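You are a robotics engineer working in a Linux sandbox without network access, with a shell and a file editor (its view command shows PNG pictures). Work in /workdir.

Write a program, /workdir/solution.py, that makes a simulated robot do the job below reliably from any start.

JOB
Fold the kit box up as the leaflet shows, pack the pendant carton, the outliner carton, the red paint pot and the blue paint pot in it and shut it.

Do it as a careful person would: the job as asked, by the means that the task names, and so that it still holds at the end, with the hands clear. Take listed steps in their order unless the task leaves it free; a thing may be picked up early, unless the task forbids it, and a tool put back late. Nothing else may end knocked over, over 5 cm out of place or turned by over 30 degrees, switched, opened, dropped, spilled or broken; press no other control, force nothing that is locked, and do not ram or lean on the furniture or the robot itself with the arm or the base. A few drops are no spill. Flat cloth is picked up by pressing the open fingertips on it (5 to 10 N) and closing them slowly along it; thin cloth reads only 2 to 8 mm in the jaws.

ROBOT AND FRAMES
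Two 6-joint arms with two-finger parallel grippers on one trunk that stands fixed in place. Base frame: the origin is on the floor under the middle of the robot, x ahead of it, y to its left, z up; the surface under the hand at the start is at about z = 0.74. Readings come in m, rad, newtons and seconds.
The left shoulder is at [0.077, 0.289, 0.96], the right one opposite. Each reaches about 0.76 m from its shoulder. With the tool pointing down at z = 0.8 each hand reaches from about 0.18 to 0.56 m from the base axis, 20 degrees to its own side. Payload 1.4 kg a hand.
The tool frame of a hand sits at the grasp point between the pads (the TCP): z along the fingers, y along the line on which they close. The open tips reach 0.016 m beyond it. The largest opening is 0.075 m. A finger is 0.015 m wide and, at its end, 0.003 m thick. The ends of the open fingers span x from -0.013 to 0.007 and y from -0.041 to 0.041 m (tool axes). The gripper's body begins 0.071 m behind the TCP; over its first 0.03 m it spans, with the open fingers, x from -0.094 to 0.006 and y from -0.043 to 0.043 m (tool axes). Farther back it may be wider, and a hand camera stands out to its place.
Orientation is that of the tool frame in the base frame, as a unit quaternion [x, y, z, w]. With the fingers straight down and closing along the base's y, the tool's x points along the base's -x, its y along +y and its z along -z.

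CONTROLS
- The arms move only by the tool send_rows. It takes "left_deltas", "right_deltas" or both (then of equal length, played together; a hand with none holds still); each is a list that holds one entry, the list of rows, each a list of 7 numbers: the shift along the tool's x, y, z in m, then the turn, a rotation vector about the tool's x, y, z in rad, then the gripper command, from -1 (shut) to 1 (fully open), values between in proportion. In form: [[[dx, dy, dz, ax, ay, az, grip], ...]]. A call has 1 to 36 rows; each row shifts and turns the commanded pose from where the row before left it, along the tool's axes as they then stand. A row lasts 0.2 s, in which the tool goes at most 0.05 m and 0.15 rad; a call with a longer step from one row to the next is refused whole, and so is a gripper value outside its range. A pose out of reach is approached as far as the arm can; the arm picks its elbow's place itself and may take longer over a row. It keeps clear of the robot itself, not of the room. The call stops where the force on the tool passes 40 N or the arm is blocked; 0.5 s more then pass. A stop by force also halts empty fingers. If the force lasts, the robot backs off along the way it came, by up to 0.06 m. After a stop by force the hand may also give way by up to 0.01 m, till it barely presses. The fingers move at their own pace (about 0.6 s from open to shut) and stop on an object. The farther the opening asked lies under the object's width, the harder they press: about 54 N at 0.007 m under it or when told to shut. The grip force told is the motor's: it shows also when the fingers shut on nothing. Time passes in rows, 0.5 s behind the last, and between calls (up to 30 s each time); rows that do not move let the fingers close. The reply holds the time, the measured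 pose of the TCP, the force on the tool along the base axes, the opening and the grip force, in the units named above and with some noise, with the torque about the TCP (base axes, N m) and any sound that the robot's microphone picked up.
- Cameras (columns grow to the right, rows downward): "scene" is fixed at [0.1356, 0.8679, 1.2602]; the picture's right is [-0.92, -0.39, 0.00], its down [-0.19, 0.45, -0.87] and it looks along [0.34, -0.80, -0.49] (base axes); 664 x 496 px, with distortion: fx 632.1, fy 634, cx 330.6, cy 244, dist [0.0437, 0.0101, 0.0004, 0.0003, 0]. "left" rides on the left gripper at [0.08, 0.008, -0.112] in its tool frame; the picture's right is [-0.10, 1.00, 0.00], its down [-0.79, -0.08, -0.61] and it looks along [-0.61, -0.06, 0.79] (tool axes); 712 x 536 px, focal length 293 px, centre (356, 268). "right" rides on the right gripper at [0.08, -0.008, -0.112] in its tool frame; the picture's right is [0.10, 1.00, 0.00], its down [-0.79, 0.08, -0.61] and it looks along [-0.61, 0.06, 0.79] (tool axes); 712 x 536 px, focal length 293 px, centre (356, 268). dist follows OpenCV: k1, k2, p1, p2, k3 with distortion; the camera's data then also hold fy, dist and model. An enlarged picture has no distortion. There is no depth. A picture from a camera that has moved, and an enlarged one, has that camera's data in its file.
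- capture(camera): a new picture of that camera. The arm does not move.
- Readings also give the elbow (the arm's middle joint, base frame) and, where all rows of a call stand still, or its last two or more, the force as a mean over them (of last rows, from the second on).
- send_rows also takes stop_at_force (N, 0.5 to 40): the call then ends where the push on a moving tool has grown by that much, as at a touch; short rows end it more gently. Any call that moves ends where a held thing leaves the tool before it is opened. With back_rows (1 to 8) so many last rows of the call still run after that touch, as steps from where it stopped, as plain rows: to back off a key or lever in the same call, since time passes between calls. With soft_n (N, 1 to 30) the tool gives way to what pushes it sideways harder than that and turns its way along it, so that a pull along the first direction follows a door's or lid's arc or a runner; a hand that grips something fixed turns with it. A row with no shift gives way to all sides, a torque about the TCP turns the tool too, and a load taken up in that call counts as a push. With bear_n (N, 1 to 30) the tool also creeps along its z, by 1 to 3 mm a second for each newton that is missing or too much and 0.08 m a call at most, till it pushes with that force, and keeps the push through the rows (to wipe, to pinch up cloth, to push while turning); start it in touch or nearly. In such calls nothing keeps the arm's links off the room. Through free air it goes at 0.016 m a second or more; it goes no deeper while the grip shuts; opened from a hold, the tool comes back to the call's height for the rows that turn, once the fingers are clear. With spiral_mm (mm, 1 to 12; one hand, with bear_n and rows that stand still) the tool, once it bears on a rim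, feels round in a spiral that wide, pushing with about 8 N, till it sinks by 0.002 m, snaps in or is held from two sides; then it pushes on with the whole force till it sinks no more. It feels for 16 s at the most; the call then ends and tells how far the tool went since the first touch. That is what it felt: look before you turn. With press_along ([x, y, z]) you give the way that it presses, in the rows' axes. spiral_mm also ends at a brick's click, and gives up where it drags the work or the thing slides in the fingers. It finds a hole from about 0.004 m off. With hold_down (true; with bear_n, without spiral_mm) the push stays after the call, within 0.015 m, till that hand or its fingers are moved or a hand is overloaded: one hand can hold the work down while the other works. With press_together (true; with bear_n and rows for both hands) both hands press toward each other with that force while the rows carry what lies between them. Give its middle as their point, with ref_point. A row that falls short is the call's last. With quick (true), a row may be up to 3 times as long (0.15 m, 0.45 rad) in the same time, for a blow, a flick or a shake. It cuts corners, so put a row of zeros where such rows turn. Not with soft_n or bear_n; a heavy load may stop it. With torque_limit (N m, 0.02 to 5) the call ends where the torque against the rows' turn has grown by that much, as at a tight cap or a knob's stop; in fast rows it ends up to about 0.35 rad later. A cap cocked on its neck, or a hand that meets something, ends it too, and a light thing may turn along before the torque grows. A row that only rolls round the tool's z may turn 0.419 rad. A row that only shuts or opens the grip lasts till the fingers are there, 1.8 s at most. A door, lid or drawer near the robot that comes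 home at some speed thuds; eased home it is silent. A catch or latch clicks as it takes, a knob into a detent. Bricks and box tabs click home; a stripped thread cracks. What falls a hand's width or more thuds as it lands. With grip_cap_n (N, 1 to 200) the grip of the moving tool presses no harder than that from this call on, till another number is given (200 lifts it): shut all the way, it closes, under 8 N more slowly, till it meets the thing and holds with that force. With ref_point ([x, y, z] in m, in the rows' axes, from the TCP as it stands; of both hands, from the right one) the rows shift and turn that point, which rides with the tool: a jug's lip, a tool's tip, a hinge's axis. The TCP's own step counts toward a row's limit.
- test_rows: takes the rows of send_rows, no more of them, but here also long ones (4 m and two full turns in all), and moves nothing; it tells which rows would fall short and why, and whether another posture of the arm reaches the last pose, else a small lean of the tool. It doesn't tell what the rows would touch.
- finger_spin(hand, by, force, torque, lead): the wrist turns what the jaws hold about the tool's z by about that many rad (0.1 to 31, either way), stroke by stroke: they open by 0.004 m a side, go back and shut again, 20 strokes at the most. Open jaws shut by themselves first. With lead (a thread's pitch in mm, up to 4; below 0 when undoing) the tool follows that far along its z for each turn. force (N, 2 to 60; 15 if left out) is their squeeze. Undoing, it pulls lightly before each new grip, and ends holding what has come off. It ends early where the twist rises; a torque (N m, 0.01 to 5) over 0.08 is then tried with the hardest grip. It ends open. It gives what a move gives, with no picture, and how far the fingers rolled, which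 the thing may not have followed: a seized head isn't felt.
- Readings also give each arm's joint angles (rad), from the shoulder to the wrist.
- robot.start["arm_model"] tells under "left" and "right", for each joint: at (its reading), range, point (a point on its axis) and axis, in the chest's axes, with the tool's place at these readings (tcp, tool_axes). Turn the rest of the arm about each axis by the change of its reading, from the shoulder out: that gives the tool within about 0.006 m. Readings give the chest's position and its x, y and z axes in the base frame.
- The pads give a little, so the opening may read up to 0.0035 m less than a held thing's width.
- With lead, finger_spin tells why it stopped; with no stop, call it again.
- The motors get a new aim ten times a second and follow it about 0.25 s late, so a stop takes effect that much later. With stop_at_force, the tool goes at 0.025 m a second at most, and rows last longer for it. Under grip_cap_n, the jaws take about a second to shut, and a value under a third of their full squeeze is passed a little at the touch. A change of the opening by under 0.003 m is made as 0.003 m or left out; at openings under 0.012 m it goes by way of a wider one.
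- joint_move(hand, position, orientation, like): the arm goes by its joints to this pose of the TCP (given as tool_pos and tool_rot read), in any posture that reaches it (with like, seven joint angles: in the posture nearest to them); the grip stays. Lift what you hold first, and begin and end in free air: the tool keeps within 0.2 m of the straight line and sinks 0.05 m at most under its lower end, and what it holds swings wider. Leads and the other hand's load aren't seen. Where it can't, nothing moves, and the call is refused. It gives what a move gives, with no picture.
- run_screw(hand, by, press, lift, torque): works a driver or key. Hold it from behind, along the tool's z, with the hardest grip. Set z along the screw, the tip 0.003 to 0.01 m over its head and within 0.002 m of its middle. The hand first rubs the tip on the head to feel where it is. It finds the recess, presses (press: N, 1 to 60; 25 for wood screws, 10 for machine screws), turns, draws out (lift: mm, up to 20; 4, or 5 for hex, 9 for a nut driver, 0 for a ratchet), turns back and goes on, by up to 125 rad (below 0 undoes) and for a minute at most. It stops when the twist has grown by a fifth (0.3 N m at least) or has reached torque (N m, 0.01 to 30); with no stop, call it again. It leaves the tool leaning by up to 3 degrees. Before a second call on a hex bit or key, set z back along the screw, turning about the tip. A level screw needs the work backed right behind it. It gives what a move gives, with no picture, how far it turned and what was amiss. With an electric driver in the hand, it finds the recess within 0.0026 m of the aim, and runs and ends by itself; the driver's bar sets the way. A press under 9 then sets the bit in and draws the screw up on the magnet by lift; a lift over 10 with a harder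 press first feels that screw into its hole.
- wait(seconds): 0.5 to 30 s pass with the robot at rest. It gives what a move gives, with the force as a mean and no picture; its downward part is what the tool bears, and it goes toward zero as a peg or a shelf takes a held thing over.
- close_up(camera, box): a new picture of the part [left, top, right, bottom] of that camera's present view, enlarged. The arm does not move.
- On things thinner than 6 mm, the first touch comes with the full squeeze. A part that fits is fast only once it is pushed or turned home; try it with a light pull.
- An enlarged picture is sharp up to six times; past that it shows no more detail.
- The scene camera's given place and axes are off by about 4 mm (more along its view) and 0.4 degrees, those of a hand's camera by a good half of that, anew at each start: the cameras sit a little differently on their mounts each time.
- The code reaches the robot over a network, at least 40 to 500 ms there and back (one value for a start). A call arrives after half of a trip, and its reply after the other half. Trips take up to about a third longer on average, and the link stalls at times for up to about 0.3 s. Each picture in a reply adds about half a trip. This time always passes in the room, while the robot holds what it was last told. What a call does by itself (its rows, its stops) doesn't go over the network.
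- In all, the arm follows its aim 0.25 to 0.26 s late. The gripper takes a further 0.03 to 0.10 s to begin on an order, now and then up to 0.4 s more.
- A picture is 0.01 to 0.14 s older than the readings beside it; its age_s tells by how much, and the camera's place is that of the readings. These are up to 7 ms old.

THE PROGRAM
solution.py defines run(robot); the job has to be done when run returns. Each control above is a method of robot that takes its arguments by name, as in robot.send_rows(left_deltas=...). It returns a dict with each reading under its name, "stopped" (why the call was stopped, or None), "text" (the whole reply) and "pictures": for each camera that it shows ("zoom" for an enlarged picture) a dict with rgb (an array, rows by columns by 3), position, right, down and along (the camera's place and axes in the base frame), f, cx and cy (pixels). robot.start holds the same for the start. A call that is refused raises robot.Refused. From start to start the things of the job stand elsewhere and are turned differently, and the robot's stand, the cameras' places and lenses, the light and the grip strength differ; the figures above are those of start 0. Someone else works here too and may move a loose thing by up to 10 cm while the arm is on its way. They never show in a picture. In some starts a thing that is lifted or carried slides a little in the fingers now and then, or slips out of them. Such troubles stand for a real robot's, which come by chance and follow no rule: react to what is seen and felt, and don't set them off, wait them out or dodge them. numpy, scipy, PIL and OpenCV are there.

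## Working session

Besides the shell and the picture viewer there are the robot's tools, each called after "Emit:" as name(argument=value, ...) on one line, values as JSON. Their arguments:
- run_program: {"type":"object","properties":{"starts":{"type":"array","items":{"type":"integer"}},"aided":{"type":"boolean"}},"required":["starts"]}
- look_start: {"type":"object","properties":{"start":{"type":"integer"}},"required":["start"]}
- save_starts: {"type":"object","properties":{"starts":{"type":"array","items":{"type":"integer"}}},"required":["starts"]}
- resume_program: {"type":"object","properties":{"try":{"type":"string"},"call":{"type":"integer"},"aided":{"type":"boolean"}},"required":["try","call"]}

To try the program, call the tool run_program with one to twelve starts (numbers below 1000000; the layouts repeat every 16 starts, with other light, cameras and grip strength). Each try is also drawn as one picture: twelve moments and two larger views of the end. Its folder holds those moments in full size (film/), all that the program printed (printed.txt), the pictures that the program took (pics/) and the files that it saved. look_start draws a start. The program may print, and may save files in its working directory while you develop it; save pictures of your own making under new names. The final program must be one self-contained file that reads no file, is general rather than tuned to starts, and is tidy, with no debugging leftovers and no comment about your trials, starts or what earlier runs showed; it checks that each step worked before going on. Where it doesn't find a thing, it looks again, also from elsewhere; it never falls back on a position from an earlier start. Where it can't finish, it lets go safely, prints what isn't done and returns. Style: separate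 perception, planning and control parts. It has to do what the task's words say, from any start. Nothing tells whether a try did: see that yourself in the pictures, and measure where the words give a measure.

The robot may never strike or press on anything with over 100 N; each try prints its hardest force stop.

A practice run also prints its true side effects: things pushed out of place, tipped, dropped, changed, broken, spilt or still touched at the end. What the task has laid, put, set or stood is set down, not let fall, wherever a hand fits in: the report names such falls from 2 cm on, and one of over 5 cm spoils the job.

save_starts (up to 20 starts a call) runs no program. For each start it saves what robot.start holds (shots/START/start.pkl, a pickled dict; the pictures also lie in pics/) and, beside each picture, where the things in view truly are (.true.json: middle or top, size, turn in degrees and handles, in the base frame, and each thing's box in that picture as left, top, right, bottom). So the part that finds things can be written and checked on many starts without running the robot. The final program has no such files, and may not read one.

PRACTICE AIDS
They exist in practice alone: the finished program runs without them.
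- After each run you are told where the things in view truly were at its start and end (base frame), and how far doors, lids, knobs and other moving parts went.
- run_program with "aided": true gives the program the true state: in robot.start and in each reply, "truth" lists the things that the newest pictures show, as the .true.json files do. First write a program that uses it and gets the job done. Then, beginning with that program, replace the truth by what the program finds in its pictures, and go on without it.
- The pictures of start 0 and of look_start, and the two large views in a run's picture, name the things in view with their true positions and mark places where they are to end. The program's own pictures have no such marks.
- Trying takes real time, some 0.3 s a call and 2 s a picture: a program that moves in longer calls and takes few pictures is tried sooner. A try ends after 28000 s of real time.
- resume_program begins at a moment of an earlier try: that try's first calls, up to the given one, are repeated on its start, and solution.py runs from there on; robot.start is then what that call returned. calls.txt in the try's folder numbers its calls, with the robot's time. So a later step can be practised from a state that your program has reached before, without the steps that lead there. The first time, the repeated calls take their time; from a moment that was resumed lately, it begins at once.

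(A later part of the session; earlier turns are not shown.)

```bash
cd /workdir; sed -n 1,350p src/d_planning.py
```

```text
# ======================================================================================
# Planning
# ======================================================================================

@dataclass
class Goal:
    """Where a point of the tool is to go. What is None stays as it is."""
    p: np.ndarray = None
    R: np.ndarray = None
    tip: np.ndarray = None
    grip: float = None
    force: np.ndarray = field(default_factory=lambda: np.zeros(3))
    speed: float = 25.0  # mm a row
    dwell: float = 0.0  # seconds; a crease that is held for a while springs back less


@dataclass
class Room:
    """What is known of the things around the robot."""
    box: Box = None
    items: dict = field(default_factory=dict)
    table: Table = None
    leaflet: Leaflet = None
    floor: float = TABLE
    caution: float = 0.0  # more room that the hands leave to the robot itself, after it refused a move

    def scenery_distance(self, points):
        nearest = np.full(points.shape[:-1], 999.0)
        if self.table is not None:
            nearest = self.table.wall_distance(points)
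        return nearest if self.leaflet is None else np.minimum(nearest, self.leaflet.distance(points) - 8)

    def clearance(self, middles, radii, ignore=(), others=None, working=True):
        """Least gap between spheres and the room. While working, the fingers' ends may touch table and box."""
        gap = middles[..., 2] - self.floor
        if self.box is not None:
            gap = np.minimum(gap, self.box.distance(middles, ignore))
        if working:
            gap[..., :FINGER_ENDS] = 999.0
        gap = np.minimum(gap, np.maximum(middles[..., 0] - BEAM_FRONT, middles[..., 2] - BEAM_TOP) + 5 - self.caution)
        gap = np.minimum(gap, self.scenery_distance(middles))
        for name, item in self.items.items():
            if name not in ignore:
                gap = np.minimum(gap, item.distance(middles))
        if others is not None:
            gap = np.minimum(gap, sphere_distance(middles, others) - self.caution)
        return (gap - radii).min(-1)

    def footing(self, box):
        """How far the box is from standing badly: too near the wall or the leaflet, or too far over the edge."""
        base = np.array([box.at(x, y, 0) for x, y in PANELS["base"].outline])
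        return min(self.scenery_distance(box.cloud()).min() - 20, self.table.support(base).min() + 15)

    def supported(self, places):
        """Those places (x, y) of the box that can be pressed on."""
        points = np.array([self.box.at(x, y, CARD) for x, y in places])
        return points[self.table.support(points) > 8]


def sphere_distance(points, spheres):
    flat = points.reshape(-1, 3).astype(np.float32) - 500
    middles = spheres[:, :3].astype(np.float32) - 500
    nearest = np.empty(len(flat))
    for i in range(0, len(flat), 4000):
        part = flat[i:i + 4000]
        squared = (part ** 2).sum(1)[:, None] + (middles ** 2).sum(1) - 2 * part @ middles.T
        nearest[i:i + 4000] = (np.sqrt(np.maximum(squared, 0)) - spheres[:, 3]).min(1)
    return nearest.reshape(points.shape[:-1])


def ease(arm, room, p, R, tip, opening, force=None, room_for=12.0, **around):
    """How freely an arm takes poses: 1 with room to spare, below 0 where it cannot."""
    q = arm.true_joints(p - apply(R, tip), R)
    margin = arm.margin(q)
    reached = margin > 0
    score = np.minimum(margin / 0.2, 1.0)
    if reached.any():
        middles, radii = arm.spheres(q[reached], opening)
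        gap = room.clearance(middles, radii, **around)
        if force is not None:
            pressing = q[reached] + arm.torques(q[reached], force, np.broadcast_to(tip, q.shape[:-1] + (3,))[reached]) / STIFFNESS
            middles = arm.spheres(pressing, opening)[0]
            beam = np.maximum(middles[..., 0] - BEAM_FRONT, middles[..., 2] - BEAM_TOP) - radii
            gap = np.minimum(gap, np.minimum(beam.min(-1) - 6 - room.caution, arm.margin(pressing) * 100))
            bent = pressing - q[reached]  # the robot stops when a joint is too far behind
            gap = np.minimum(gap, (0.42 - np.hypot(bent[:, 1:4].sum(1), bent[:, 4])) * 120)
            gap = np.minimum(gap, (150 - np.linalg.norm(arm.pose(pressing)[0] - arm.pose(q[reached])[0], axis=1)) / 2)
        score[reached] = np.minimum(score[reached], gap / room_for)
    return score


def plan_route(arm, room, start, end, opening, margin=30.0, **around):
    """Joint angles through which the arm gets from start to end in free air."""
    def gaps(a, b, count):
        q = a[..., None, :] + (b - a)[..., None, :] * np.linspace(0, 1, count)[:, None]
        return room.clearance(*arm.spheres(q, opening), working=False, **around)

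    ends = gaps(start, end, 2)
    wanted = np.minimum(margin, np.minimum(ends[0] - 2 + np.arange(24) * 4.0, ends[1] - 2 + np.arange(24)[::-1] * 4.0))
    if (gaps(start, end, 24) >= wanted).all():
        return [end]
    random = np.random.default_rng(0)
    vias = start + (end - start) * random.uniform(0, 1, (150, 1))
    vias += random.normal(0, 1, (150, 6)) * vec(0.3, 0.3, 0.3, 0.3, 0.3, 0.4) * random.uniform(0.3, 1.5, (150, 1))
    vias = vias[arm.margin(vias) > 0.1]
    along = np.concatenate([gaps(start + 0 * vias, vias, 12), gaps(vias, end + 0 * vias, 12)], 1)
    length = np.linalg.norm(vias - start, axis=1) + np.linalg.norm(vias - end, axis=1)
    shortfall = np.maximum(wanted - along, 0).max(1)
    return [vias[np.argmin(shortfall + 3 * length)], end]


def plan_view(arms, room, tracker, target, wanted, opening, others, avoided=()):
    """The hand and the joint angles from which a picture of the target tells most about the wanted parts
    of the tracker's state. Cameras are kept away from the avoided places."""
    turns, options = downward_turns(30, (-24, 0, 24))[0], []
    for hand, arm in arms.items():
        eyes = target - 280 * turns @ arm.lens_turn @ unit(vec(0, -0.4, 1))
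        p = eyes - turns @ arm.lens
        free = free_pixels(Camera(arm.lens, arm.lens_turn, arm.focal, arm.centre), hand_hulls(opening))
        easy = ease(arm, room, p, turns, 0 * X, opening, working=False, others=others[hand], room_for=30.0)
        for eye, q in zip(eyes[easy > 0.7], arm.true_joints(p, turns)[easy > 0.7]):
            cost = 20 * sum(np.linalg.norm(eye - place) < 100 for place in avoided)
            options.append((cost + tracker.foresee(hand, q, free, wanted), hand, q))
    if not options:
        raise Trouble("no hand can get a view of the box")
    return min(options, key=lambda option: option[0])[1:]


# --- Folding a panel that lies on the table, with one hand -----------------------------

@dataclass
class Fold:
    """How a panel is taken. An inset is the way from its crease to the finger that stands on its parent."""
    name: str
    depth: float  # from its crease to its edge
    places: tuple  # along the crease
    first_inset: float
    far_inset: float  # once the panel is half up
    last: float  # the farthest that it is to be folded
    spare: float = 0.0  # by which the jaws shut farther for that
    SLACK = 8.0  # between the free finger and the edge

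    def span(self, angle, inset):
        return inset + self.depth * cosd(angle)

    def narrowest(self, roll, inset):
        """The opening of the rolled jaws at which they have folded the panel as far as it is to go."""
        return inset * cosd(roll) + self.depth * cosd(self.last - roll)

    def inset(self, angle):
        return min(self.first_inset if angle < 8 else self.far_inset, MAX_OPENING - self.SLACK - self.span(angle, 0))

    def foot(self, box, place, inset):
        pivot, _, out, _ = box.crease(self.name)
        return pivot + CARD / 2 * Z + place * box.R[:, :2] @ np.abs(PANELS[self.name].axis) - inset * unit(out * (1, 1, 0))


@dataclass
class Lever:
    """One finger stands on the parent panel; the other takes the panel's edge, and the hand rolls."""
    hand: str
    fold: Fold
    place: float
    foot: np.ndarray  # where that finger stands
    axis: np.ndarray
    out: np.ndarray
    side: int  # the finger that stands
    lean: float  # along the crease
    press: float = 23.0  # holds the blank on the table
    most: float = 0.0  # largest roll
    score: float = -np.inf

    def turn(self, roll):
        y = -self.side * self.out
        upright = np.stack([np.cross(y, -Z), y, -Z], 1)
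        return turn(self.axis, roll) @ turn(self.out, self.lean) @ upright

    def tip(self, opening):
        return fingertip(self.side, opening, -6.0 * np.sign(round(self.turn(0)[2, 0], 2)))


ROLLS = {42: 0.0, 36: 0.1, 30: 0.3, 25: 0.6}  # and their costs


def plan_lever(arms, room, fold, others):
    """The best way to lever a panel up."""
    angle = room.box.angles[fold.name]
    axis, out = (unit(each * (1, 1, 0)) for each in room.box.crease(fold.name)[1:3])
    feet = {place: fold.foot(room.box, place, (fold.inset(angle) + fold.far_inset) / 2) for place in fold.places}
    span = MAX_OPENING if angle < 8 else 0  # a flat panel is taken from the table
    feet = {place: foot for place, foot in feet.items() if room.table.support(np.array([foot, foot + span * out])).min() > 12}
    leans = np.arange(-3, 4) * (4 if angle < 8 else 10)  # a leaning pad gets no hold on a flat panel's edge
    best = Lever("", fold, 0, None, axis, out, 0, 0)
    for hand, arm in arms.items() if feet else ():
        levers = [Lever(hand, fold, place, feet[place], axis, out, side, lean)
                  for place, side, lean in itertools.product(feet, (1, -1), leans)]

        def score(roll, opening, height=0.0):
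            return ease(arm, room, np.array([lever.foot + height * Z for lever in levers]),
                        np.array([lever.turn(roll) for lever in levers]),
                        np.array([lever.tip(opening) for lever in levers]), opening,
                        None if height else -Lever.press * Z, ignore=family(fold.name), others=others[hand])

        flat = np.minimum(score(-4, MAX_OPENING), score(-4, MAX_OPENING, 45))
        for roll, cost in ROLLS.items():
            total = np.minimum(flat, np.minimum(score(roll, 62), score(roll, 20)))
            total = np.where(total > 0.3, total + 0.3 - cost - 0.2 * np.abs([lever.lean for lever in levers]) / leans[-1], total - 9)
            if total.max() > best.score:
                best = replace(levers[total.argmax()], most=roll, score=total.max())
    return best


# --- Folding with two hands: one holds the blank down, the other pushes ------------------

HOLD = 26.0
STANDOFF = 45.0


@dataclass
class Push:
    hand: str
    path: list  # goals; their forces are the expected ones
    holder: Goal
    score: float


def rate_paths(arm, room, paths, **around):
    """For paths of equal length, the ease of the hardest pose of each."""
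    score = np.ones(len(paths))
    for goals in zip(*paths):
        alive = np.flatnonzero(score > 0)
        if len(alive):
            p, R, tip = (np.array([getattr(goals[i], key) for i in alive]) for key in ("p", "R", "tip"))
            score[alive] = np.minimum(score[alive], ease(arm, room, p, R, tip, goals[0].grip, **around))
    return score


def swept_spheres(arm, path):
    return np.concatenate([np.column_stack(arm.spheres(arm.true_joints(goal.p - goal.R @ goal.tip, goal.R), goal.grip))
                           for goal in path])


def downward_turns(yaw_step=30, leans=(-35, -18, 0, 18, 35)):
    """Orientations of a tool that points down, and how far each leans."""
    grid = [(yaw, x, y) for yaw in range(-150, 151, yaw_step) for x in leans for y in leans if np.hypot(x, y) < 40]
    return np.array([tool_turn(*each) for each in grid]), np.array([np.hypot(x, y) for _, x, y in grid])


def lowest_tip(R):
    """The corner of the shut fingers that meets a level surface."""
    return TIP - 6.0 * np.clip(R[..., 2, :1] / 0.05, -1, 1) * X


def plan_hold(arm, room, places, turns_and_leans=None, force=HOLD):
    """The ways in which a hand can press on one of the places. Gives a function that chooses among them."""
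    turns, leans = turns_and_leans or downward_turns()
    feet, R = np.repeat(places, len(turns), 0), np.tile(turns, (len(places), 1, 1))
    costs = 0.004 * np.tile(leans, len(places)) + 0.02 * np.repeat(np.arange(len(places)), len(turns))
    scores = np.minimum(ease(arm, room, feet, R, lowest_tip(R), 0, -force * Z),
                        ease(arm, room, feet + STANDOFF * Z, R, lowest_tip(R), 0))
    order = np.argsort(costs - scores)[:min(250, (scores > 0.2).sum())]
    q = arm.true_joints(feet - apply(R, lowest_tip(R)), R)[order]
    commanded = q + arm.torques(q, -force * Z, TIP) / STIFFNESS  # the robot keeps these poses apart, too
    middles, radii = arm.spheres(np.stack([q, commanded], 1), 0)

    def best(other_spheres, limit):
        if not len(order):
            return Goal(), -np.inf
        gap = ((sphere_distance(middles, other_spheres) - radii).min(-1) + (0, 14)).min(-1)
        total = np.minimum(np.minimum(scores[order], limit), (gap - 5 - room.caution) / 25) - costs[order]
        i = order[total.argmax()]
        return Goal(feet[i], R[i], lowest_tip(R[i])), total.max()

    return best


def plan_push(arms, room, paths, costs, places, ignore):
    """Chooses the pushing hand, one of the paths, and where and how the other hand holds."""
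    best = Push("", [], Goal(), -np.inf)
    for hand, other in (HANDS, HANDS[::-1]):
        pushing = rate_paths(arms[hand], room, paths, ignore=ignore)
        if pushing.max() < 0.2:
            continue
        hold = plan_hold(arms[other], room, places)
        for i in np.argsort(costs - pushing)[:8]:
            if pushing[i] > 0:
                holder, score = hold(swept_spheres(arms[hand], paths[i]), pushing[i])
                if score - costs[i] > best.score:
                    best = Push(hand, paths[i], holder, score - costs[i])
    return best


def overhang(turns, direction, height):
    """How far the shut fingers, at a height over their tips, are ahead of them in a level direction."""
    def ahead(up):
        half, back = np.interp(up, (0, 25, 48, 72), (3, 6, 14, 23)), -7 - up * 0.93
        return (way @ np.array([(x, y, TIP[2] - up) for x in (6, back) for y in (half, -half)]).T).max(1)

    way = transposed(turns) @ direction
    return ahead(height) - ahead(0)


@dataclass
class Stroke:
    """A goal for the shut fingertips, with what their shafts should keep to."""
    goal: Goal
    facing: np.ndarray = None  # level direction in which the card stands
    edge: float = 0.0  # height of the card's edge over the tips
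    allowed: float = 0.0  # overhang that does no harm
    weight: float = 0.01  # cost of each mm more


def cheapest_chain(costs, steps):
    """One column of costs for each row, such that the costs and the steps between them are least."""
    total, links = costs[0], []
    for row in costs[1:]:
        options = total[:, None] + steps
        links.append(options.argmin(0))
        total = options.min(0) + row
    chain = [total.argmin()]
    for link in links[::-1]:
        chain.append(link[chain[-1]])
    return chain[::-1]


def plan_strokes(arms, room, strokes, places, ignore):
    """Chooses the pushing hand, its orientation at each stroke, and where and how the other hand holds."""
    turns, leans = downward_turns(15, (-30, -20, -10, 0, 10, 20, 30))
    quaternions = Rotation.from_matrix(turns).as_quat()
    apart = np.degrees(2 * np.arccos(np.clip(np.abs(quaternions @ quaternions.T), 0, 1)))
    yaw = np.repeat(np.arange(-150, 151, 15), len(turns) // 21)
    steps = np.where((apart < 35) & (np.abs(yaw - yaw[:, None]) < 50), 0.004 * apart + 0.03 * (apart > 1), np.inf)
    points, costs = [], []
    for stroke in strokes:
        over = 0 * leans if stroke.facing is None else overhang(turns, stroke.facing, stroke.edge)
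        points.append(stroke.goal.p - np.maximum(over, 0)[:, None] * (0 * X if stroke.facing is None else stroke.facing))
        costs.append(0.002 * leans + stroke.weight * np.maximum(over - stroke.allowed, 0) * (stroke.facing is not None))
    points, costs, rows = np.array(points), np.array(costs), np.arange(len(strokes))
    best = Push("", [], Goal(), -np.inf)
    for hand, other in (HANDS, HANDS[::-1]):
        free = np.array([ease(arms[hand], room, p, turns, TIP, 0, ignore=ignore) for p in points])
        if free.max(1).min() < 0.2:
            continue
        hold, eased = plan_hold(arms[other], room, places), free
        for _ in range(2):
            chain = cheapest_chain(costs + 1.5 * (1 - eased) ** 2 + 9 * (eased < 0.15), steps)
            path = [replace(stroke.goal, p=p[j], R=turns[j], tip=TIP, grip=0.0)
                    for stroke, p, j in zip(strokes, points, chain)]
            if free[rows, chain].min() < 0:
                break
```

```bash
cd /workdir; sed -n 351,700p src/d_planning.py
```

```text
            holder, score = hold(swept_spheres(arms[hand], path), free[rows, chain].min())
            score -= costs[rows, chain].max()
            if score > best.score:
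                best = Push(hand, path, holder, score)
            if holder.p is None or score > 0.55:
                break
            grown = swept_spheres(arms[other], [replace(holder, grip=0.0)]) + (0, 0, 0, 15)
            eased = np.array([ease(arms[hand], room, p, turns, TIP, 0, ignore=ignore, others=grown) for p in points])
    return best


def plan_ear(arms, room, name):
    """A fingertip sweeps the ear round its crease, far past square. It pushes low, or it would fold the side
    instead. The side gives way a little all the same; after a front ear, the finger rights it."""
    box, side, end = room.box, 1 if name[-1] == "+" else -1, 1 if name.startswith("back") else -1
    edge, first = 76.5 + 53 * cosd(box.angles["side" + name[-1]]), box.angles[name]

    def stroke(x, y, z, angle=None, push=0.0, allowed=0.0, weight=0.01, dwell=0.0):
        facing = None if angle is None else box.R @ vec(-side * cosd(angle), -end * sind(angle), 0)
        goal = Goal(box.at(side * x, end * y, z), dwell=dwell, force=push * facing if push else 0 * X)
        return Stroke(goal, facing, max(53 - z, 0), allowed, weight)

    def sweep(angle, push=1.0, dwell=0.0, off=5.0, z=None):
        early = angle < 60
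        return stroke(80 - 39 * sind(angle) + off * cosd(angle), 78 + 36 * cosd(angle) + off * sind(angle),
                      z or min(10 + angle / 8, 20), angle, push, -3 if early else 8, 0.04 if early else 0.015, dwell)

    if first < 25:
        way = [stroke(edge + 20, 118, 85), stroke(edge + 20, 118, 10, 0), stroke(84, 118, 10, 0, 0.7, -3, 0.04)]
    else:
        way = [sweep(first, 0, off=28, z=85), sweep(first, 0, off=28)]
    way += [sweep(angle) for angle in (25, 50, 75, 100, 120, 135) if angle > first]
    way += [sweep(157, dwell=14), sweep(120, 0), sweep(85, 0), stroke(34, 96, 45), stroke(34, 96, 100)]
    if end < 0:
        way += [stroke(116, 60, 100), stroke(112, 60, 42, 0, 0, 8), stroke(95, 60, 42, 0, 0, 8),
                stroke(80, 60, 42, 0, 1.2, 8), stroke(102, 60, 46, 0, 0, 8), stroke(102, 60, 100)]
    places = [(x, end * y) for y in (-40, -70, -108) for x in (0, -side * 35, side * 35)]
    return plan_strokes(arms, room, way, room.supported(places), [name])


def ways_across(box, way, x=0.0, asides=(-35, -28, -20, -10, 0, 10, 20)):
    """The paths that follow a way in the box's middle plane with the jaws closing along it, and their costs.
    A row of the way holds y, z, the lean toward +y, the opening, the finger that is meant (+1, -1, 0 for
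    their middle), the force along y and z, and the dwell."""
    variants, away = list(itertools.product((1, -1), asides)), np.sign(box.R[0, 0])
    paths = [[Goal(box.at(away * x, y, z), box.R @ turn(X, -lean) @ tool_turn(90 - 90 * side, away * aside),
                   fingertip(side * finger, opening), opening, box.R @ vec(0, along, upward), dwell=dwell)
              for y, z, lean, opening, finger, along, upward, dwell in way] for side, aside in variants]
    return paths, np.array([0.006 * (abs(aside) - np.abs(asides).min()) for _, aside in variants])


def plan_across(arms, room, way, places, ignore, *placing):
    return plan_push(arms, room, *ways_across(room.box, way, *placing), room.supported(places), ignore)


def plan_alone(arm, room, way, x=0.0, **around):
    """A way across for one given hand."""
    paths, costs = ways_across(room.box, way, x)
    scores = rate_paths(arm, room, paths, **around) - costs
    return Push(arm.name, paths[scores.argmax()], None, scores.max())


def on_inner_wall(wall, slope, reach, above=0.0):
    """y and z of a point of the inner wall, with the front wall and the inner wall at these slopes."""
    return (-81.5 - 59.8 * cosd(wall) - reach * cosd(slope) - above * sind(slope),
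            CARD / 2 + 59.8 * sind(wall) + reach * sind(slope) - above * cosd(slope))


FRONT_PARTS = family("front") + ["front ear+", "front ear-"]


def plan_raise(arms, room):
    """The jaws take the inner wall and lift the front wall by it."""
    first = room.box.angles["top"] + room.box.angles["inner"]

    def row(wall, slope, reach, opening, force=0.0, dwell=0.0):
        return (*on_inner_wall(wall, slope, reach), slope - 90, opening, 0, force * sind(wall), force * cosd(wall), dwell)

    edge, height = on_inner_wall(0, min(first, 60), 50)
    low = max(height - 24, 6)
    way = [(edge - 22, z, -30, 62, -1, 0, 0, 0) for z in (70, low)] + [(edge + 2, low, -30, 48, -1, 0, 0, 0)]
    way += [row(0, 60, 22, 24, 0.1), row(0, 60, 22, 0, 0.1), row(2, 90, 22, 0, 0.1, 7)]
    way += [row(wall, 90 + wall * 0.25, 22, 0, 3) for wall in (15, 30, 45, 60)]
    way += [row(72, 108, 22, 0, 2.5, 7), row(44, 95, 22, 0), row(44, 95, 22, 44), row(44, 95, 80, 44)]
    return plan_across(arms, room, way, [(x, y) for y in (25, 42, 55) for x in (0, -30, 30)], FRONT_PARTS)


def plan_roll(arms, room):
    """One finger pushes the front wall upright and rolls the inner wall over; then the jaws pinch both."""
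    wall, knee = room.box.angles["front"], room.box.angles["top"] + room.box.angles["inner"]

    def row(wall, knee, opening, force, above=3.0):
        slope = wall + knee
        return (*on_inner_wall(wall, slope, 36, above), np.interp(slope, (190, 250), (-20, -2)), opening, 1,
                force * np.interp(slope, (100, 180, 240), (1, 0, -0.3)), force * np.interp(slope, (100, 160), (0, -1)), 0)

    y, z, *rest = start = row(wall, knee, 55, 0, 18)
    way = [(y, z + 45, *rest), start, row(wall + 12, knee + 2, 55, 1), row(70, knee + 2, 55, 1.5),
           row(85, knee + 2, 55, 2), row(91, knee + 8, 55, 2.5)]
    way += [row(*each) for each in ((91, 75, 55, 2.5), (91, 92, 55, 3.5), (91, 112, 52, 4), (90, 135, 46, 4), (88, 155, 38, 4))
            if each[1] > knee + 12]
    way += [(-78, 15, -2, 24, 0, 0, 0, 0), (-78, 15, -2, 0, 0, 0, 0, 0)]
    return plan_across(arms, room, way, [(x, y) for y in (65, 108, 160) for x in (0, -35, 35)], FRONT_PARTS, -46, (-22,))


@dataclass
class Latch:
    roll: Push
    press: Goal
    score: float


def plan_latch(arms, room):
    roll = plan_roll(arms, room)
    if roll.score < 0:
        return Latch(roll, Goal(), roll.score)
    box = room.box.folded(ROLLED)
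    ridge = box.at(np.sign(box.R[0, 0]) * 56, -74.5, 59.5)
    turns, leans = downward_turns(10, (-10, -5, 0, 5, 10))
    across = np.abs(turns[:, :, 0] @ box.R[:, 1]) > 0.75  # the fingertips' long side finds the narrow top
    choose = plan_hold(arms[HANDS[roll.hand == "left"]], replace(room, box=box), ridge[None], (turns[across], leans[across]), 32)
    press, score = choose(swept_spheres(arms[roll.hand], roll.path[-1:]), roll.score)
    return Latch(roll, replace(press, tip=TIP), score)


LID_PARTS = family("back")


def on_lid(wall, lid, reach, depth=0.0):
    """y and z of a point that rides with the lid: reach from its crease, depth toward its inner side."""
    slope = wall + lid
    return (81.5 + 53 * cosd(wall) + reach * cosd(slope) - depth * sind(slope),
            CARD / 2 + 53 * sind(wall) + reach * sind(slope) + depth * cosd(slope))


def plan_lift_lid(arms, room):
    """The jaws take the flap and lift the lid and the back wall by it."""
    flap = room.box.angles["flap"]

    def row(wall, lid, reach, opening, force=0.0, dwell=0.0):
        lean = np.clip(90 - wall - lid - flap, -20, 32)
        bent = 90 - lean - wall - lid if force else flap
        return (*on_lid(wall, lid, 155 + reach * cosd(bent), reach * sind(bent)), lean, opening, 0,
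                -force * sind(wall), force * cosd(wall), dwell)

    way = [row(0, 0, 90, 44), row(0, 0, 23, 44), row(0, 0, 23, 0), row(0, 3, 23, 0, 0.5)]
    way += [row(wall, 7, 23, 0, 1) for wall in (12, 26, 40, 54)] + [row(68, 7, 23, 0, 1, 10)]
    way += [row(54, 4, 23, 0, 0.3), row(40, 0, 23, 0), row(40, 0, 23, 44), row(40, 0, 65, 44)]
    return plan_across(arms, room, way, [(x, y) for y in (-10, 10, -30) for x in (0, -25, 25)], LID_PARTS)


AJAR = 64.0  # the lid's angle at which the wings are in the tray and the flap is still over it


@dataclass
class Shutting:
    """The rear hand pushes the lid over while the fore hand stops the box. Then the rear hand stops the box
    with one finger and lowers the lid with the other, while the fore hand tucks the flap in."""
    stop: Push
    over: Push
    tuck: Push
    lower: Push
    press: Push

    @property
    def score(self):
        return min(part.score for part in (self.stop, self.over, self.tuck, self.lower, self.press))


def plan_shut(arms, room):
    box = room.box
    rear, fore = (arms[name] for name in (HANDS if box.R[1, 1] > 0 else HANDS[::-1]))
    wall, lid, flap = (box.angles[name] for name in ("back", "lid", "flap"))

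    def push(wall, lid, reach, force, off=0.0, stopping=0.0):
        slope = wall + lid
        depth, lean = np.interp(slope, (110, 155), (-4.5, -2)), np.interp(slope, (50, 100, 155, 180), (38, 32, 35, 22))
        return (*on_lid(wall, lid, reach, depth - off), lean, np.interp(slope, (40, 70), (45, 67)), -1,
                -force * sind(slope) - stopping, force * cosd(slope), 0)

    y, z, _, *rest = start = push(wall, lid, 132, 0, 28)
    way = [(y + 28, z + 25, 30, *rest), start, push(wall + 6, lid + 3, 132, 1)]
    way += [push(angle, max(lid, 6), reach, 1) for angle, reach in ((60, 128), (73, 105), (86, 78)) if angle > wall + 10]
    way += [push(91, angle, 58, 3) for angle in (15, 28, 40, 49, 57, AJAR) if angle > lid]
    lowering = [push(90, angle, 58, 3.5, 0, stopping) for angle, stopping in zip((AJAR, 67, 71, 75, 79, 85), (2, 3, 3, 3, 3, 2))]
    whole = plan_alone(rear, room, way + lowering, 20, ignore=LID_PARTS + ["back ear+", "back ear-"])

    def tuck(lid, flap, force, off=0.0):
        reach = 153.5 + 29 * cosd(flap) + (3 + off) * sind(flap)
        slope = 90 + lid + flap
        return (*on_lid(90, lid, reach, 29 * sind(flap) - (3 + off) * cosd(flap)), -35, 0, 0,
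                -force * sind(slope), force * cosd(slope), 0)

    ajar = replace(room, box=box.folded({"back": 90, "lid": AJAR}))
    touched = LID_PARTS + FRONT_PARTS
    tucking = [(-135, 60, -35, 0, 0, 0, 0, 0), (-135, 115, -35, 0, 0, 0, 0, 0), tuck(AJAR, flap, 0, 14), tuck(AJAR, flap + 5, 0.5),
               tuck(AJAR, 97, 1.5), tuck(AJAR, 116, 3)]
    tucking += [tuck(angle, 182 - angle, 3) for angle in (67, 71, 74, 77)] + [(-100, 95, -35, 0, 0, 0, 0, 0)]
    stop = [(y, z, -35, 0, 0, 0, 0, 0) for y, z in ((-120, 75), (-100, 40), (-86, 40))]
    press = [(-60, 105, -15, 0, 0, 0, 0, 0), (-55, 66, -15, 0, 0, 0, -2, 0), (-55, 55, -15, 0, 0, 0, -7, 18), (-60, 110, -15, 0, 0, 0, 0, 0)]
    front = plan_alone(fore, ajar, stop + tucking + press, ignore=touched)
    split = len(stop), len(stop) + len(tucking)
    return Shutting(replace(front, path=front.path[:split[0]]), replace(whole, path=whole.path[:len(way)]),
                    replace(front, path=front.path[split[0]:split[1]]), replace(whole, path=whole.path[len(way):]),
                    replace(front, path=front.path[split[1]:]))


# --- Moving the box ----------------------------------------------------------------------

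def stations(room, x, y, yaw):
    """Places for the box around a preferred one, the nearest first. They are mirrored if its lid is on the right."""
    offsets = block_points((0, -15, 15, -30, 30, 45, 60), (0, -25, 25, -50, 50, 80), (0, -12, 12, -24, 24, 36, 48))
    for dx, dy, turned in offsets[np.argsort(np.linalg.norm(offsets / (15, 25, 12), axis=1), kind="stable")]:
        place = (x + dx, y + dy, yaw + turned) if abs(room.box.yaw) < 115 else (x + dx, -y - dy, 180 - yaw - turned)
        if room.footing(room.box.moved(*place)) >= 0:
            yield room.box.moved(*place)


def plan_slide(arms, room, target):
    """The best way to pinch a raised side and slide the box straight to the target."""
    box, plans = room.box, [Push("", [], None, -np.inf)]
    for name, sign in (("side+", 1), ("side-", -1)):
        slope, paths, costs = np.clip(box.angles[name], 62, 90), [], []
        if box.angles[name] < 50:
            continue
        for place, flip, aside in itertools.product((0, 45, -45), (90, -90), (-25, -12, 0, 12, 25)):
            R = turn(Y, sign * (90 - slope)) @ turn(X, aside) @ tool_turn(flip)

            def goal(share, reach, opening):
                at = box.toward(target, share)
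                return Goal(at.at(sign * (76.5 + reach * cosd(slope)), place, 2.5 + reach * sind(slope)), at.R @ R, TIP,
                            opening, speed=12)

            paths.append([goal(0, 90, 44), goal(0, 30, 44), goal(0, 30, 0), goal(0, 30, 0)]
                         + [goal(share, 30, 0) for share in np.linspace(0, 1, 7)[1:]] + [goal(1, 30, 44), goal(1, 90, 44)])
            costs.append(0.004 * abs(aside))
        for hand, arm in arms.items():
            scores = np.minimum(rate_paths(arm, room, [path[:3] for path in paths], ignore=[name]),
                                rate_paths(arm, replace(room, box=None, items={}), paths)) - costs
            plans.append(Push(hand, paths[scores.argmax()], None, scores.max()))
    return max(plans, key=lambda plan: plan.score)


def swept(box, target):
    return [box.toward(target, share) for share in np.linspace(0, 1, int(box.apart(target) / 15) + 2)]


def plan_stage(arms, room, target):
    """The place nearest to the target that the box can be slid to in one go, and how."""
    box = room.box
    stages = [box.toward(target, *shares) for shares in itertools.product((1, 0.6, 0.3, 0), repeat=2) if any(shares)]
    for stage in sorted(stages, key=target.apart):
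        if min(map(room.footing, swept(box, stage))) >= min(room.footing(box) - 2, -8) and abs(wrapped(stage.yaw - box.yaw)) < 50:
            plan = plan_slide(arms, room, stage)
            if plan.score > 0.3:
                return stage, plan
    raise Trouble("the box cannot be slid to where the hands can work on it")


# --- Moving the items --------------------------------------------------------------------

PADS = TIP + vec(-4, 0, -10)  # where the fingers take an item
HOVER = 50.0


@dataclass
class Transfer:
    hand: str = ""
    item: Item = None
    target: Item = None
    grasp: np.ndarray = None  # the tool's orientation in the item's frame
    height: float = 0.0  # of the pads over the item's bottom
    width: float = 0.0
    score: float = -np.inf

    def goal(self, item, above=0.0, play=None):
        return Goal(item.at(0, 0, self.height + above), turn(Z, item.yaw) @ self.grasp, PADS,
                    None if play is None else min(self.width + play, MAX_OPENING), speed=10)


def plan_transfer(arms, room, item, targets, costs):
    """How to take an item to one of the targets, each of which has a cost."""
    yaws = range(0, 360, 30 if not item.label else 90 if item.size[0] == item.size[1] else 180)
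    ways = block_points(yaws, (0, 12, 24, 36, -12, -24), (0, 8, -8))
    grasps = turn(Z, ways[:, 0]) @ DOWN @ turn(X, ways[:, 2]) @ turn(Y, -ways[:, 1])
    corners = np.array([fingertip(side, item.size[1], edge) - PADS for side in (1, -1) for edge in (6, -7)])
    heights = 4 - (grasps[:, 2] @ corners.T).min(1)
    awkward = 0.005 * np.abs(ways[:, 1] - 5) + 0.04 * np.abs(ways[:, 2])
    room, best = replace(room, floor=TABLE - 10), Transfer()

    def rate(arm, place, play, chosen):
        p, R = place.origin + heights[chosen, None] * Z, turn(Z, place.yaw) @ grasps[chosen]
        opening = min(item.size[1] + play, MAX_OPENING)
        return np.minimum(*(ease(arm, room, p + above * Z, R, PADS, opening, working=False, ignore=[item.name], room_for=9.0)
                            for above in (0, HOVER + 25)))

    for hand, arm in arms.items():
        taking = rate(arm, item, 16, slice(None))
        chosen = np.argsort(awkward - taking)[:min(40, (taking > 0.1).sum())]
        for target, cost in zip(targets, costs) if len(chosen) else ():
            if 1 - cost > best.score:
                scores = np.minimum(taking[chosen], rate(arm, target, 8, chosen)) - awkward[chosen] - cost
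                if scores.max() > best.score:
                    i = chosen[scores.argmax()]
                    best = Transfer(hand, item, target, grasps[i], heights[i], item.size[1], scores.max())
    return best


def turned_copies(item, origin, yaw):
    """The item at a place, turned in all ways that look alike."""
    step = 30 if not item.label else 90 if item.size[0] == item.size[1] else 180
    return [replace(item, origin=origin, yaw=yaw + each) for each in range(0, 360, step)]


def level_distance(points, cloud):
    return sphere_distance(points * (1, 1, 0), np.column_stack([cloud[:, :2], np.zeros((len(cloud), 2))]))


def plan_clearing(arms, room, item, boxes):
    """How to set an item aside, clear of the box at all of some places."""
    spots = block_points(np.arange(230, 600, 20), np.arange(-500, 560, 20), (TABLE,))
    gaps = [(room.table.support(spots) - 35) * 2, room.scenery_distance(spots) - 60,
            level_distance(spots, np.vstack([box.cloud()[::3] for box in boxes])) - item.size[0] / 2 - 30]
    gaps += [other.distance(spots) - item.size[0] / 2 - 12 for other in room.items.values() if other.name != item.name]
    gap = np.min(gaps, 0)
    reach = np.linalg.norm(np.abs(spots[:, :2]) - (380, 300), axis=1)
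    costs = (np.linalg.norm(spots - item.origin, axis=1) + 2 * reach - 8 * np.minimum(gap, 30) + 240) / 2000
    order = [i for i in np.argsort(costs) if gap[i] > 0]
    for batch in (order[:8], order[8:80:6], order[80::20]):
        options = [(replace(item, origin=spots[i], yaw=item.yaw + turned), costs[i] - costs[order[0]] + abs(turned) / 1000)
                   for i in batch for turned in (0, 45, -45, 90, -90)]
        plan = plan_transfer(arms, room, item, *zip(*options)) if options else Transfer()
        if plan.score > 0:
            break
    return plan


SLOTS = {"pendant carton": (-30, 36, 0), "outliner carton": (42, 18, 90), "red paint pot": (-42, -30, 0), "blue paint pot": (3, -30, 0)}


def plan_packing(arms, room, item):
    x, y, yaw = SLOTS[item.name]
    targets = turned_copies(item, room.box.at(x, y, CARD), room.box.yaw + yaw)
    return plan_transfer(arms, room, item, targets, [0.0] * len(targets))
```

```bash
cd /workdir; sed -n 1,330p src/e_control.py
```

```text
# ======================================================================================
# Control
# ======================================================================================

class Link:
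    """Calls the robot and keeps its latest readings."""

    def __init__(self, robot):
        self.robot, self.readings, self.clicks = robot, dict(robot.start), 0

    def call(self, control, **arguments):
        try:
            reply = getattr(self.robot, control)(**arguments)
        except self.robot.Refused as refusal:
            raise Trouble(f"the robot refused {control}: {refusal}") from refusal
        self.readings.update(reply)
        self.clicks += reply.get("heard", "").count("click")
        return reply


class Hand:
    """Moves one arm. The joints are soft, so friction and the wanted force are added to the commands."""

    def __init__(self, link, name):
        self.link, self.name, self.arm = link, name, Arm(name, link.robot.start)
        self.aim = self.command = self.arm.start_joints
        self.heading, self.trim, self.force = np.zeros(6), np.zeros(6), np.zeros(3)
        self.tip, self.grip = TIP, self.opening
        self.sag = vec(0, 0.003, 0.004, 0, 0, 0)  # refined after each swing through free air
        self.adrift = False  # after a stop, the robot's commanded pose is known only roughly

    @property
    def q(self):
        return np.array(self.link.readings[self.name + "_joint angles"])[MOVING_JOINTS]

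    @property
    def opening(self):
        return self.link.readings[self.name + "_opening"] * 1e3

    @property
    def squeeze(self):
        return self.link.readings[self.name + "_gripper_force"]

    def where(self, tip=None):
        """Measured place of a point of the tool."""
        q = self.q - GIVE * self.arm.torques(self.q, self.force, self.tip)
        p, R = self.arm.true_pose(q)
        return p + R @ (self.tip if tip is None else tip)

    def aimed(self):
        p, R = self.arm.true_pose(self.aim)
        return p + R @ self.tip, R

    def lag(self):
        """How far the joints are behind their commands, beyond what friction and weight explain."""
        return self.command - self.q + self.sag - self.arm.dead_band(self.q) * self.heading

    def pushing(self):
        """The force that the tip exerts, from how far the joints lag."""
        torque = STIFFNESS * self.lag()
        levers = np.stack([self.arm.torques(self.q, axis, self.tip) for axis in (X, Y, Z)], 1)
        weight = 1 / (STIFFNESS * DEAD_BAND)
        return np.linalg.lstsq(levers * weight[:, None], torque * weight, rcond=None)[0]

    def correct(self, most):
        """Adds to the next commands what the joints fall short by, up to a pushing force of most."""
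        wanted = self.aim + GIVE * self.arm.torques(self.aim, self.force, self.tip)
        self.trim = self.trim + 0.6 * (wanted - self.q)
        self.trim *= most / max(np.linalg.norm(self.pushing()), most)

    def spheres(self):
        return np.column_stack(self.arm.spheres(self.q, self.opening))

    def move(self, *goals, grip_cap=None):
        """Goes straight from goal to goal."""
        (p, R), tip, grip, force, rows = self.aimed(), self.tip, self.grip, self.force, []
        for goal in goals:
            end_tip = tip if goal.tip is None else goal.tip
            end_R = R if goal.R is None else goal.R
            end_p = p + R @ (end_tip - tip) if goal.p is None else goal.p
            grip = grip if goal.grip is None else goal.grip
            swing = log_rot(R.T @ end_R)
            shift = np.linalg.norm(end_p - end_R @ end_tip - p + R @ tip)
            count = max(shift / goal.speed, np.linalg.norm(swing) / min(0.11, goal.speed / 100),
                        np.linalg.norm(goal.force - force) / 4, 1)
            share = np.linspace(0, 1, int(np.ceil(count - 1e-3)) + 1)[1:, None]
            turns, tips = R @ exp_rot(share * swing), tip + share * (end_tip - tip)
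            aims = self.arm.true_joints(p + share * (end_p - p) - apply(turns, tips), turns)
            rows += zip(aims, tips, force + share * (goal.force - force), [grip] * len(aims))
            p, R, tip, force = end_p, end_R, end_tip, goal.force
        self.play(rows, grip_cap)

    def regain(self):
        """Tells the robot its commanded pose outright, as rows only shift it."""
        q = np.clip(self.q, self.arm.limits[0] + 0.03, self.arm.limits[1] - 0.03)
        p, R = self.arm.pose(q)
        self.link.call("joint_move", hand=self.name, position=(p / 1e3).tolist(),
                       orientation=Rotation.from_matrix(R).as_quat().tolist(), like=np.insert(q, 2, 0).tolist())
        self.aim, self.command, self.heading, self.adrift = q, q, np.zeros(6), False

    def swing(self, route, grip):
        """Goes by the joints through free air."""
        if self.adrift:
            self.regain()
        rows, q, self.trim = [], self.aim, np.zeros(6)
        for end in route:
            for share in np.linspace(0, 1, int(np.abs(end - q).max() / 0.08) + 2)[1:]:
                rows.append((q + share * (end - q), self.tip, np.zeros(3), grip))
            q = end
        self.play(rows)
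        self.sag = self.sag - 0.2 * np.clip(self.lag(), -0.015, 0.015)

    def play(self, rows, grip_cap=None):
        """A row holds the joints' aim, the point of the tool that presses, its force, and the opening."""
        states, sources, aim, command, heading = [], [], self.aim, self.command, self.heading
        for number, (next_aim, tip, force, grip) in enumerate(rows + rows[-1:]):
            if self.arm.margin(next_aim) < min(self.arm.margin(self.aim), 0) - 0.06:
                raise Trouble(f"the {self.name} hand cannot reach where it has to go")
            heading = np.clip(heading + (next_aim - aim) / 0.002, -1, 1)
            torque = self.arm.torques(next_aim, force, tip)
            target = (next_aim + self.trim - self.sag + self.arm.dead_band(next_aim) * heading
                      + torque * (1 / STIFFNESS + GIVE))
            target = np.clip(target, self.arm.limits[0] + 0.01, self.arm.limits[1] - 0.01)
            p, R = self.arm.pose(np.array([command, target]))
            parts = int(max(np.linalg.norm(p[1] - p[0]) / 46, np.linalg.norm(log_rot(R[0].T @ R[1])) / 0.14)) + 1
            states += [(command + (target - command) * (k + 1) / parts, next_aim, heading, tip, force, grip)
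                       for k in range(parts)]
            sources += [min(number, len(rows) - 1)] * parts
            aim, command = next_aim, target
        for first in range(0, len(states), 36):
            interrupted = self.send(states[first:first + 36], grip_cap)
            if interrupted is not None:
                return self.play(rows[sources[first + interrupted]:], grip_cap)

    def send(self, states, grip_cap):
        """Gives the row at which the call ended because the jaws lost their load, if it did."""
        p, R = self.arm.pose(np.array([self.command] + [state[0] for state in states]))
        grips = np.clip([2 * state[-1] / MAX_OPENING - 1 for state in states], -1, 1)
        back = transposed(R[:-1])
        rows = np.column_stack([apply(back, np.diff(p, axis=0)) / 1e3, log_rot(back @ R[1:]), grips])
        options = {} if grip_cap is None else {"grip_cap_n": grip_cap}
        reply = self.link.call("send_rows", **{self.name + "_deltas": [rows.tolist()]}, **options)
        hitch = reply["stopped"] or next((text for key, text in reply.items() if "out of reach" in key), "")
        number = re.search(r"row (\d+)", hitch)
        row = min(int(number[1]), len(states)) - 1 if number else len(states) - 1
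        self.command, self.aim, self.heading, self.tip, self.force, self.grip = states[row]
        if reply["stopped"]:
            self.command = self.aim = self.q
            self.heading, self.force = np.zeros(6), np.zeros(3)
        self.adrift = self.adrift or bool(hitch)
        if "left the tool" in hitch:
            return row
        if hitch:
            self.trim = np.zeros(6)
            raise Trouble(f"the {self.name} arm did not get through: {hitch}")

    def wait(self, seconds):
        self.link.call("wait", seconds=seconds)

    def settle(self, p):
        """Corrects the aim till the tip is over p."""
        for _ in range(3):
            miss = (p - self.where()) * (1, 1, 0)
            if np.linalg.norm(miss) < 1.5:
                break
            self.move(Goal(self.aimed()[0] + 0.8 * miss))

    def lower_to(self, p, above, beyond):
        """Comes down on p from straight above, and aims somewhat beyond it."""
        self.move(Goal(p + above * Z))
        self.settle(p)
        self.move(Goal(vec(*self.aimed()[0][:2], p[2] - beyond), speed=4))

    def touch_down(self, p, force):
        """Sets the tip on the surface at p and presses. Returns where it stands."""
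        self.lower_to(p, 9, 6)
        foot = self.where()
        self.move(Goal(foot, force=-force * Z))
        return foot


class Rig:
    """Both hands, and what they know of the room."""

    PARKING = block_points((250, 290), (330, 280), (930, 1000))
    SURVEY = [(vec(330, 110, 1000), -90, -8, 0), (vec(420, 180, 1050), -10, -25, 0),  # of the left hand
              (vec(370, 310, 1050), 40, -18, -18), (vec(320, 290, 1000), 55, -8, 0)]

    def __init__(self, robot):
        self.link, self.room = Link(robot), Room()
        self.hands = {name: Hand(self.link, name) for name in HANDS}
        self.arms = {name: hand.arm for name, hand in self.hands.items()}
        self.tracker = Tracker(self.arms)

    def other(self, hand):
        return self.hands[HANDS[hand.name == "left"]]

    # --- Moving through free air

    def parking(self, hand):
        """Joint angles at which a hand is out of the way."""
        p = self.PARKING * (1, -hand.arm.mirror[1], 1)
        R = np.array([DOWN] * len(p))
        score = ease(hand.arm, self.room, p, R, TIP, 0, working=False, room_for=25.0)
        return hand.arm.true_joints(p - R @ TIP, R)[np.argmax(score - 0.02 * np.arange(len(p)))]

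    def parked_spheres(self):
        """For each hand, where the other one is when it is parked."""
        return {name: np.column_stack(self.other(hand).arm.spheres(self.parking(self.other(hand)), 0))
                for name, hand in self.hands.items()}

    def swing(self, hand, q, grip, margin=30.0):
        if np.abs(q - hand.aim).max() > 0.03 or grip != hand.grip:
            self.tracker.forget_posture(hand.name)
            hand.swing(plan_route(hand.arm, self.room, hand.aim, q, max(grip, hand.opening), margin,
                                  others=self.other(hand).spheres()), grip)

    def park(self, hand):
        self.swing(hand, self.parking(hand), 0)

    def travel(self, hand, goal, margin=30.0):
        hand.tip = goal.tip
        self.swing(hand, hand.arm.true_joints(goal.p - goal.R @ goal.tip, goal.R), goal.grip, margin)

    def make_way(self, hand, spheres):
        """Parks the other hand unless it is well clear of the spheres that a hand will sweep."""
        other = self.other(hand).spheres()
        if (sphere_distance(other[:, :3], spheres) - other[:, 3]).min() < 60:
            self.park(self.other(hand))

    def lift_off(self, hand):
        """Stops pressing and draws a hand back along its fingers, tilting them if the arm needs that."""
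        foot, hand.trim = hand.where(), np.zeros(6)
        tilts = sorted(block_points(*[(0, -10, 10, -20, 20, -35, 35)] * 2, (0,)), key=np.linalg.norm)
        turns = exp_rot(np.radians(tilts)) @ hand.aimed()[1]
        ends = foot - 85 * turns[..., 2]
        free = ease(hand.arm, self.room, ends, turns, hand.tip, hand.opening, others=self.other(hand).spheres())
        best = np.argmax(np.where(turns[:, 2, 2] < -0.5, np.minimum(free, 0.4), -99))
        hand.move(Goal(foot + 3 * Z), Goal(ends[best], turns[best], speed=15))

    def withdraw(self, play=MAX_OPENING):
        """Both hands let go of whatever they touch."""
        waiting = [hand for hand in sorted(self.hands.values(), key=lambda hand: np.linalg.norm(hand.force))
                   if self.room.clearance(*hand.arm.spheres(hand.q, hand.opening), working=False) < 15]
        for hand in waiting * 3:
            if hand in waiting:
                hand.trim = np.zeros(6)
                with suppress(Trouble):
                    hand.move(Goal(hand.where(), grip=min(hand.opening + play, MAX_OPENING) if hand.opening > 2 else 0), *[Goal()] * 3)
                    self.lift_off(hand)
                    waiting.remove(hand)

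    # --- Looking

    def view(self, hand, obstacles=()):
        picture, other = self.link.call("capture", camera=hand.name)["pictures"][hand.name], self.other(hand)
        return View(hand.arm, hand.opening, picture, [*obstacles, *hulls_of_arm(other.arm, other.q, other.opening)])

    def take_in(self, view, radius=24):
        share = self.tracker.see(view, radius)
        self.room.box = self.tracker.box()
        return share

    def confirm(self, views, loose=()):
        """How many of the views show the box as it is thought to be, but for creases that may have any angle."""
        if loose:
            self.tracker.scan(views, loose)
        return sum((self.take_in(view, 45) or 0) >= Tracker.ENOUGH for view in views)

    def expect(self, box, shift, swivel):
        self.tracker.expect(box, shift, swivel)
        self.room.box = self.tracker.box()

    def survey(self):
        """Views that cover the table."""
        views = []
        for hand in self.hands.values():
            side = -hand.arm.mirror[1]
            self.park(self.other(hand))
            for p, yaw, lean_x, lean_y in self.SURVEY:
                self.travel(hand, Goal(p * (1, side, 1), tool_turn(side * yaw, lean_x, side * lean_y), 0 * X, 0.0))
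                views.append(self.view(hand))
        return views

    def best_view(self, target, wanted, earlier=(), hands=HANDS, opening=0.0):
        """A new view of the target that tells about the wanted parts of the tracker's state."""
        name, q = plan_view({name: self.arms[name] for name in hands}, self.room, self.tracker, target, wanted, opening,
                            self.parked_spheres(), [view.camera().eye for view in earlier])
        hand = self.hands[name]
        self.make_way(hand, np.vstack([np.column_stack(hand.arm.spheres(each, opening)) for each in np.linspace(hand.aim, q, 4)]))
        self.swing(hand, q, opening)
        return self.view(hand)

    def find_box(self, views):
        box = locate_box(views, self.tracker.box())
        if box is not None:
            self.expect(box, 15, 4)
        return box is not None and self.confirm(views) >= 2

    def find_item(self, views, name):
        room = self.room
        item = find_item(views, next(item for item in ITEMS if item.name == name),
                         lambda points: (room.table.support(points) > -12) & (room.leaflet.distance(points) > 10))
        if item is not None:
            room.items[name] = item
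        return item is not None

    def calibrate(self, hand):
        """Measures an arm's errors against the flat blank."""
        views = []
        for y in (0, 120, -40):
            views.append(self.best_view(self.room.box.at(0, y, 0), Tracker.ERRORS[hand.name][Arm.LASTING], views, [hand.name], MAX_OPENING))
            self.take_in(views[-1], 45)
        self.tracker.see_fingertips(views)

    def sight(self, hand, was, point, obstacles=()):
        """Looks at the box from where a hand is about to touch it. Gives how far a point of it has moved."""
        self.expect(self.room.box, 2.0, 0.7)
        share = self.take_in(self.view(hand, obstacles))
        shift = self.room.box.at(*was.local(point)) - point
        if share is not None and share < 0.4 or np.linalg.norm(shift) > 15:
            raise Trouble("the box is not where it was")
        return shift

    def inspect(self, box, loose=()):
        """Measures the box after it was handled: it should be like this one, but loose creases may have any angle."""
        wanted = np.r_[Tracker.PLACE, self.tracker.angles(loose)]
        for attempt in range(2):
```

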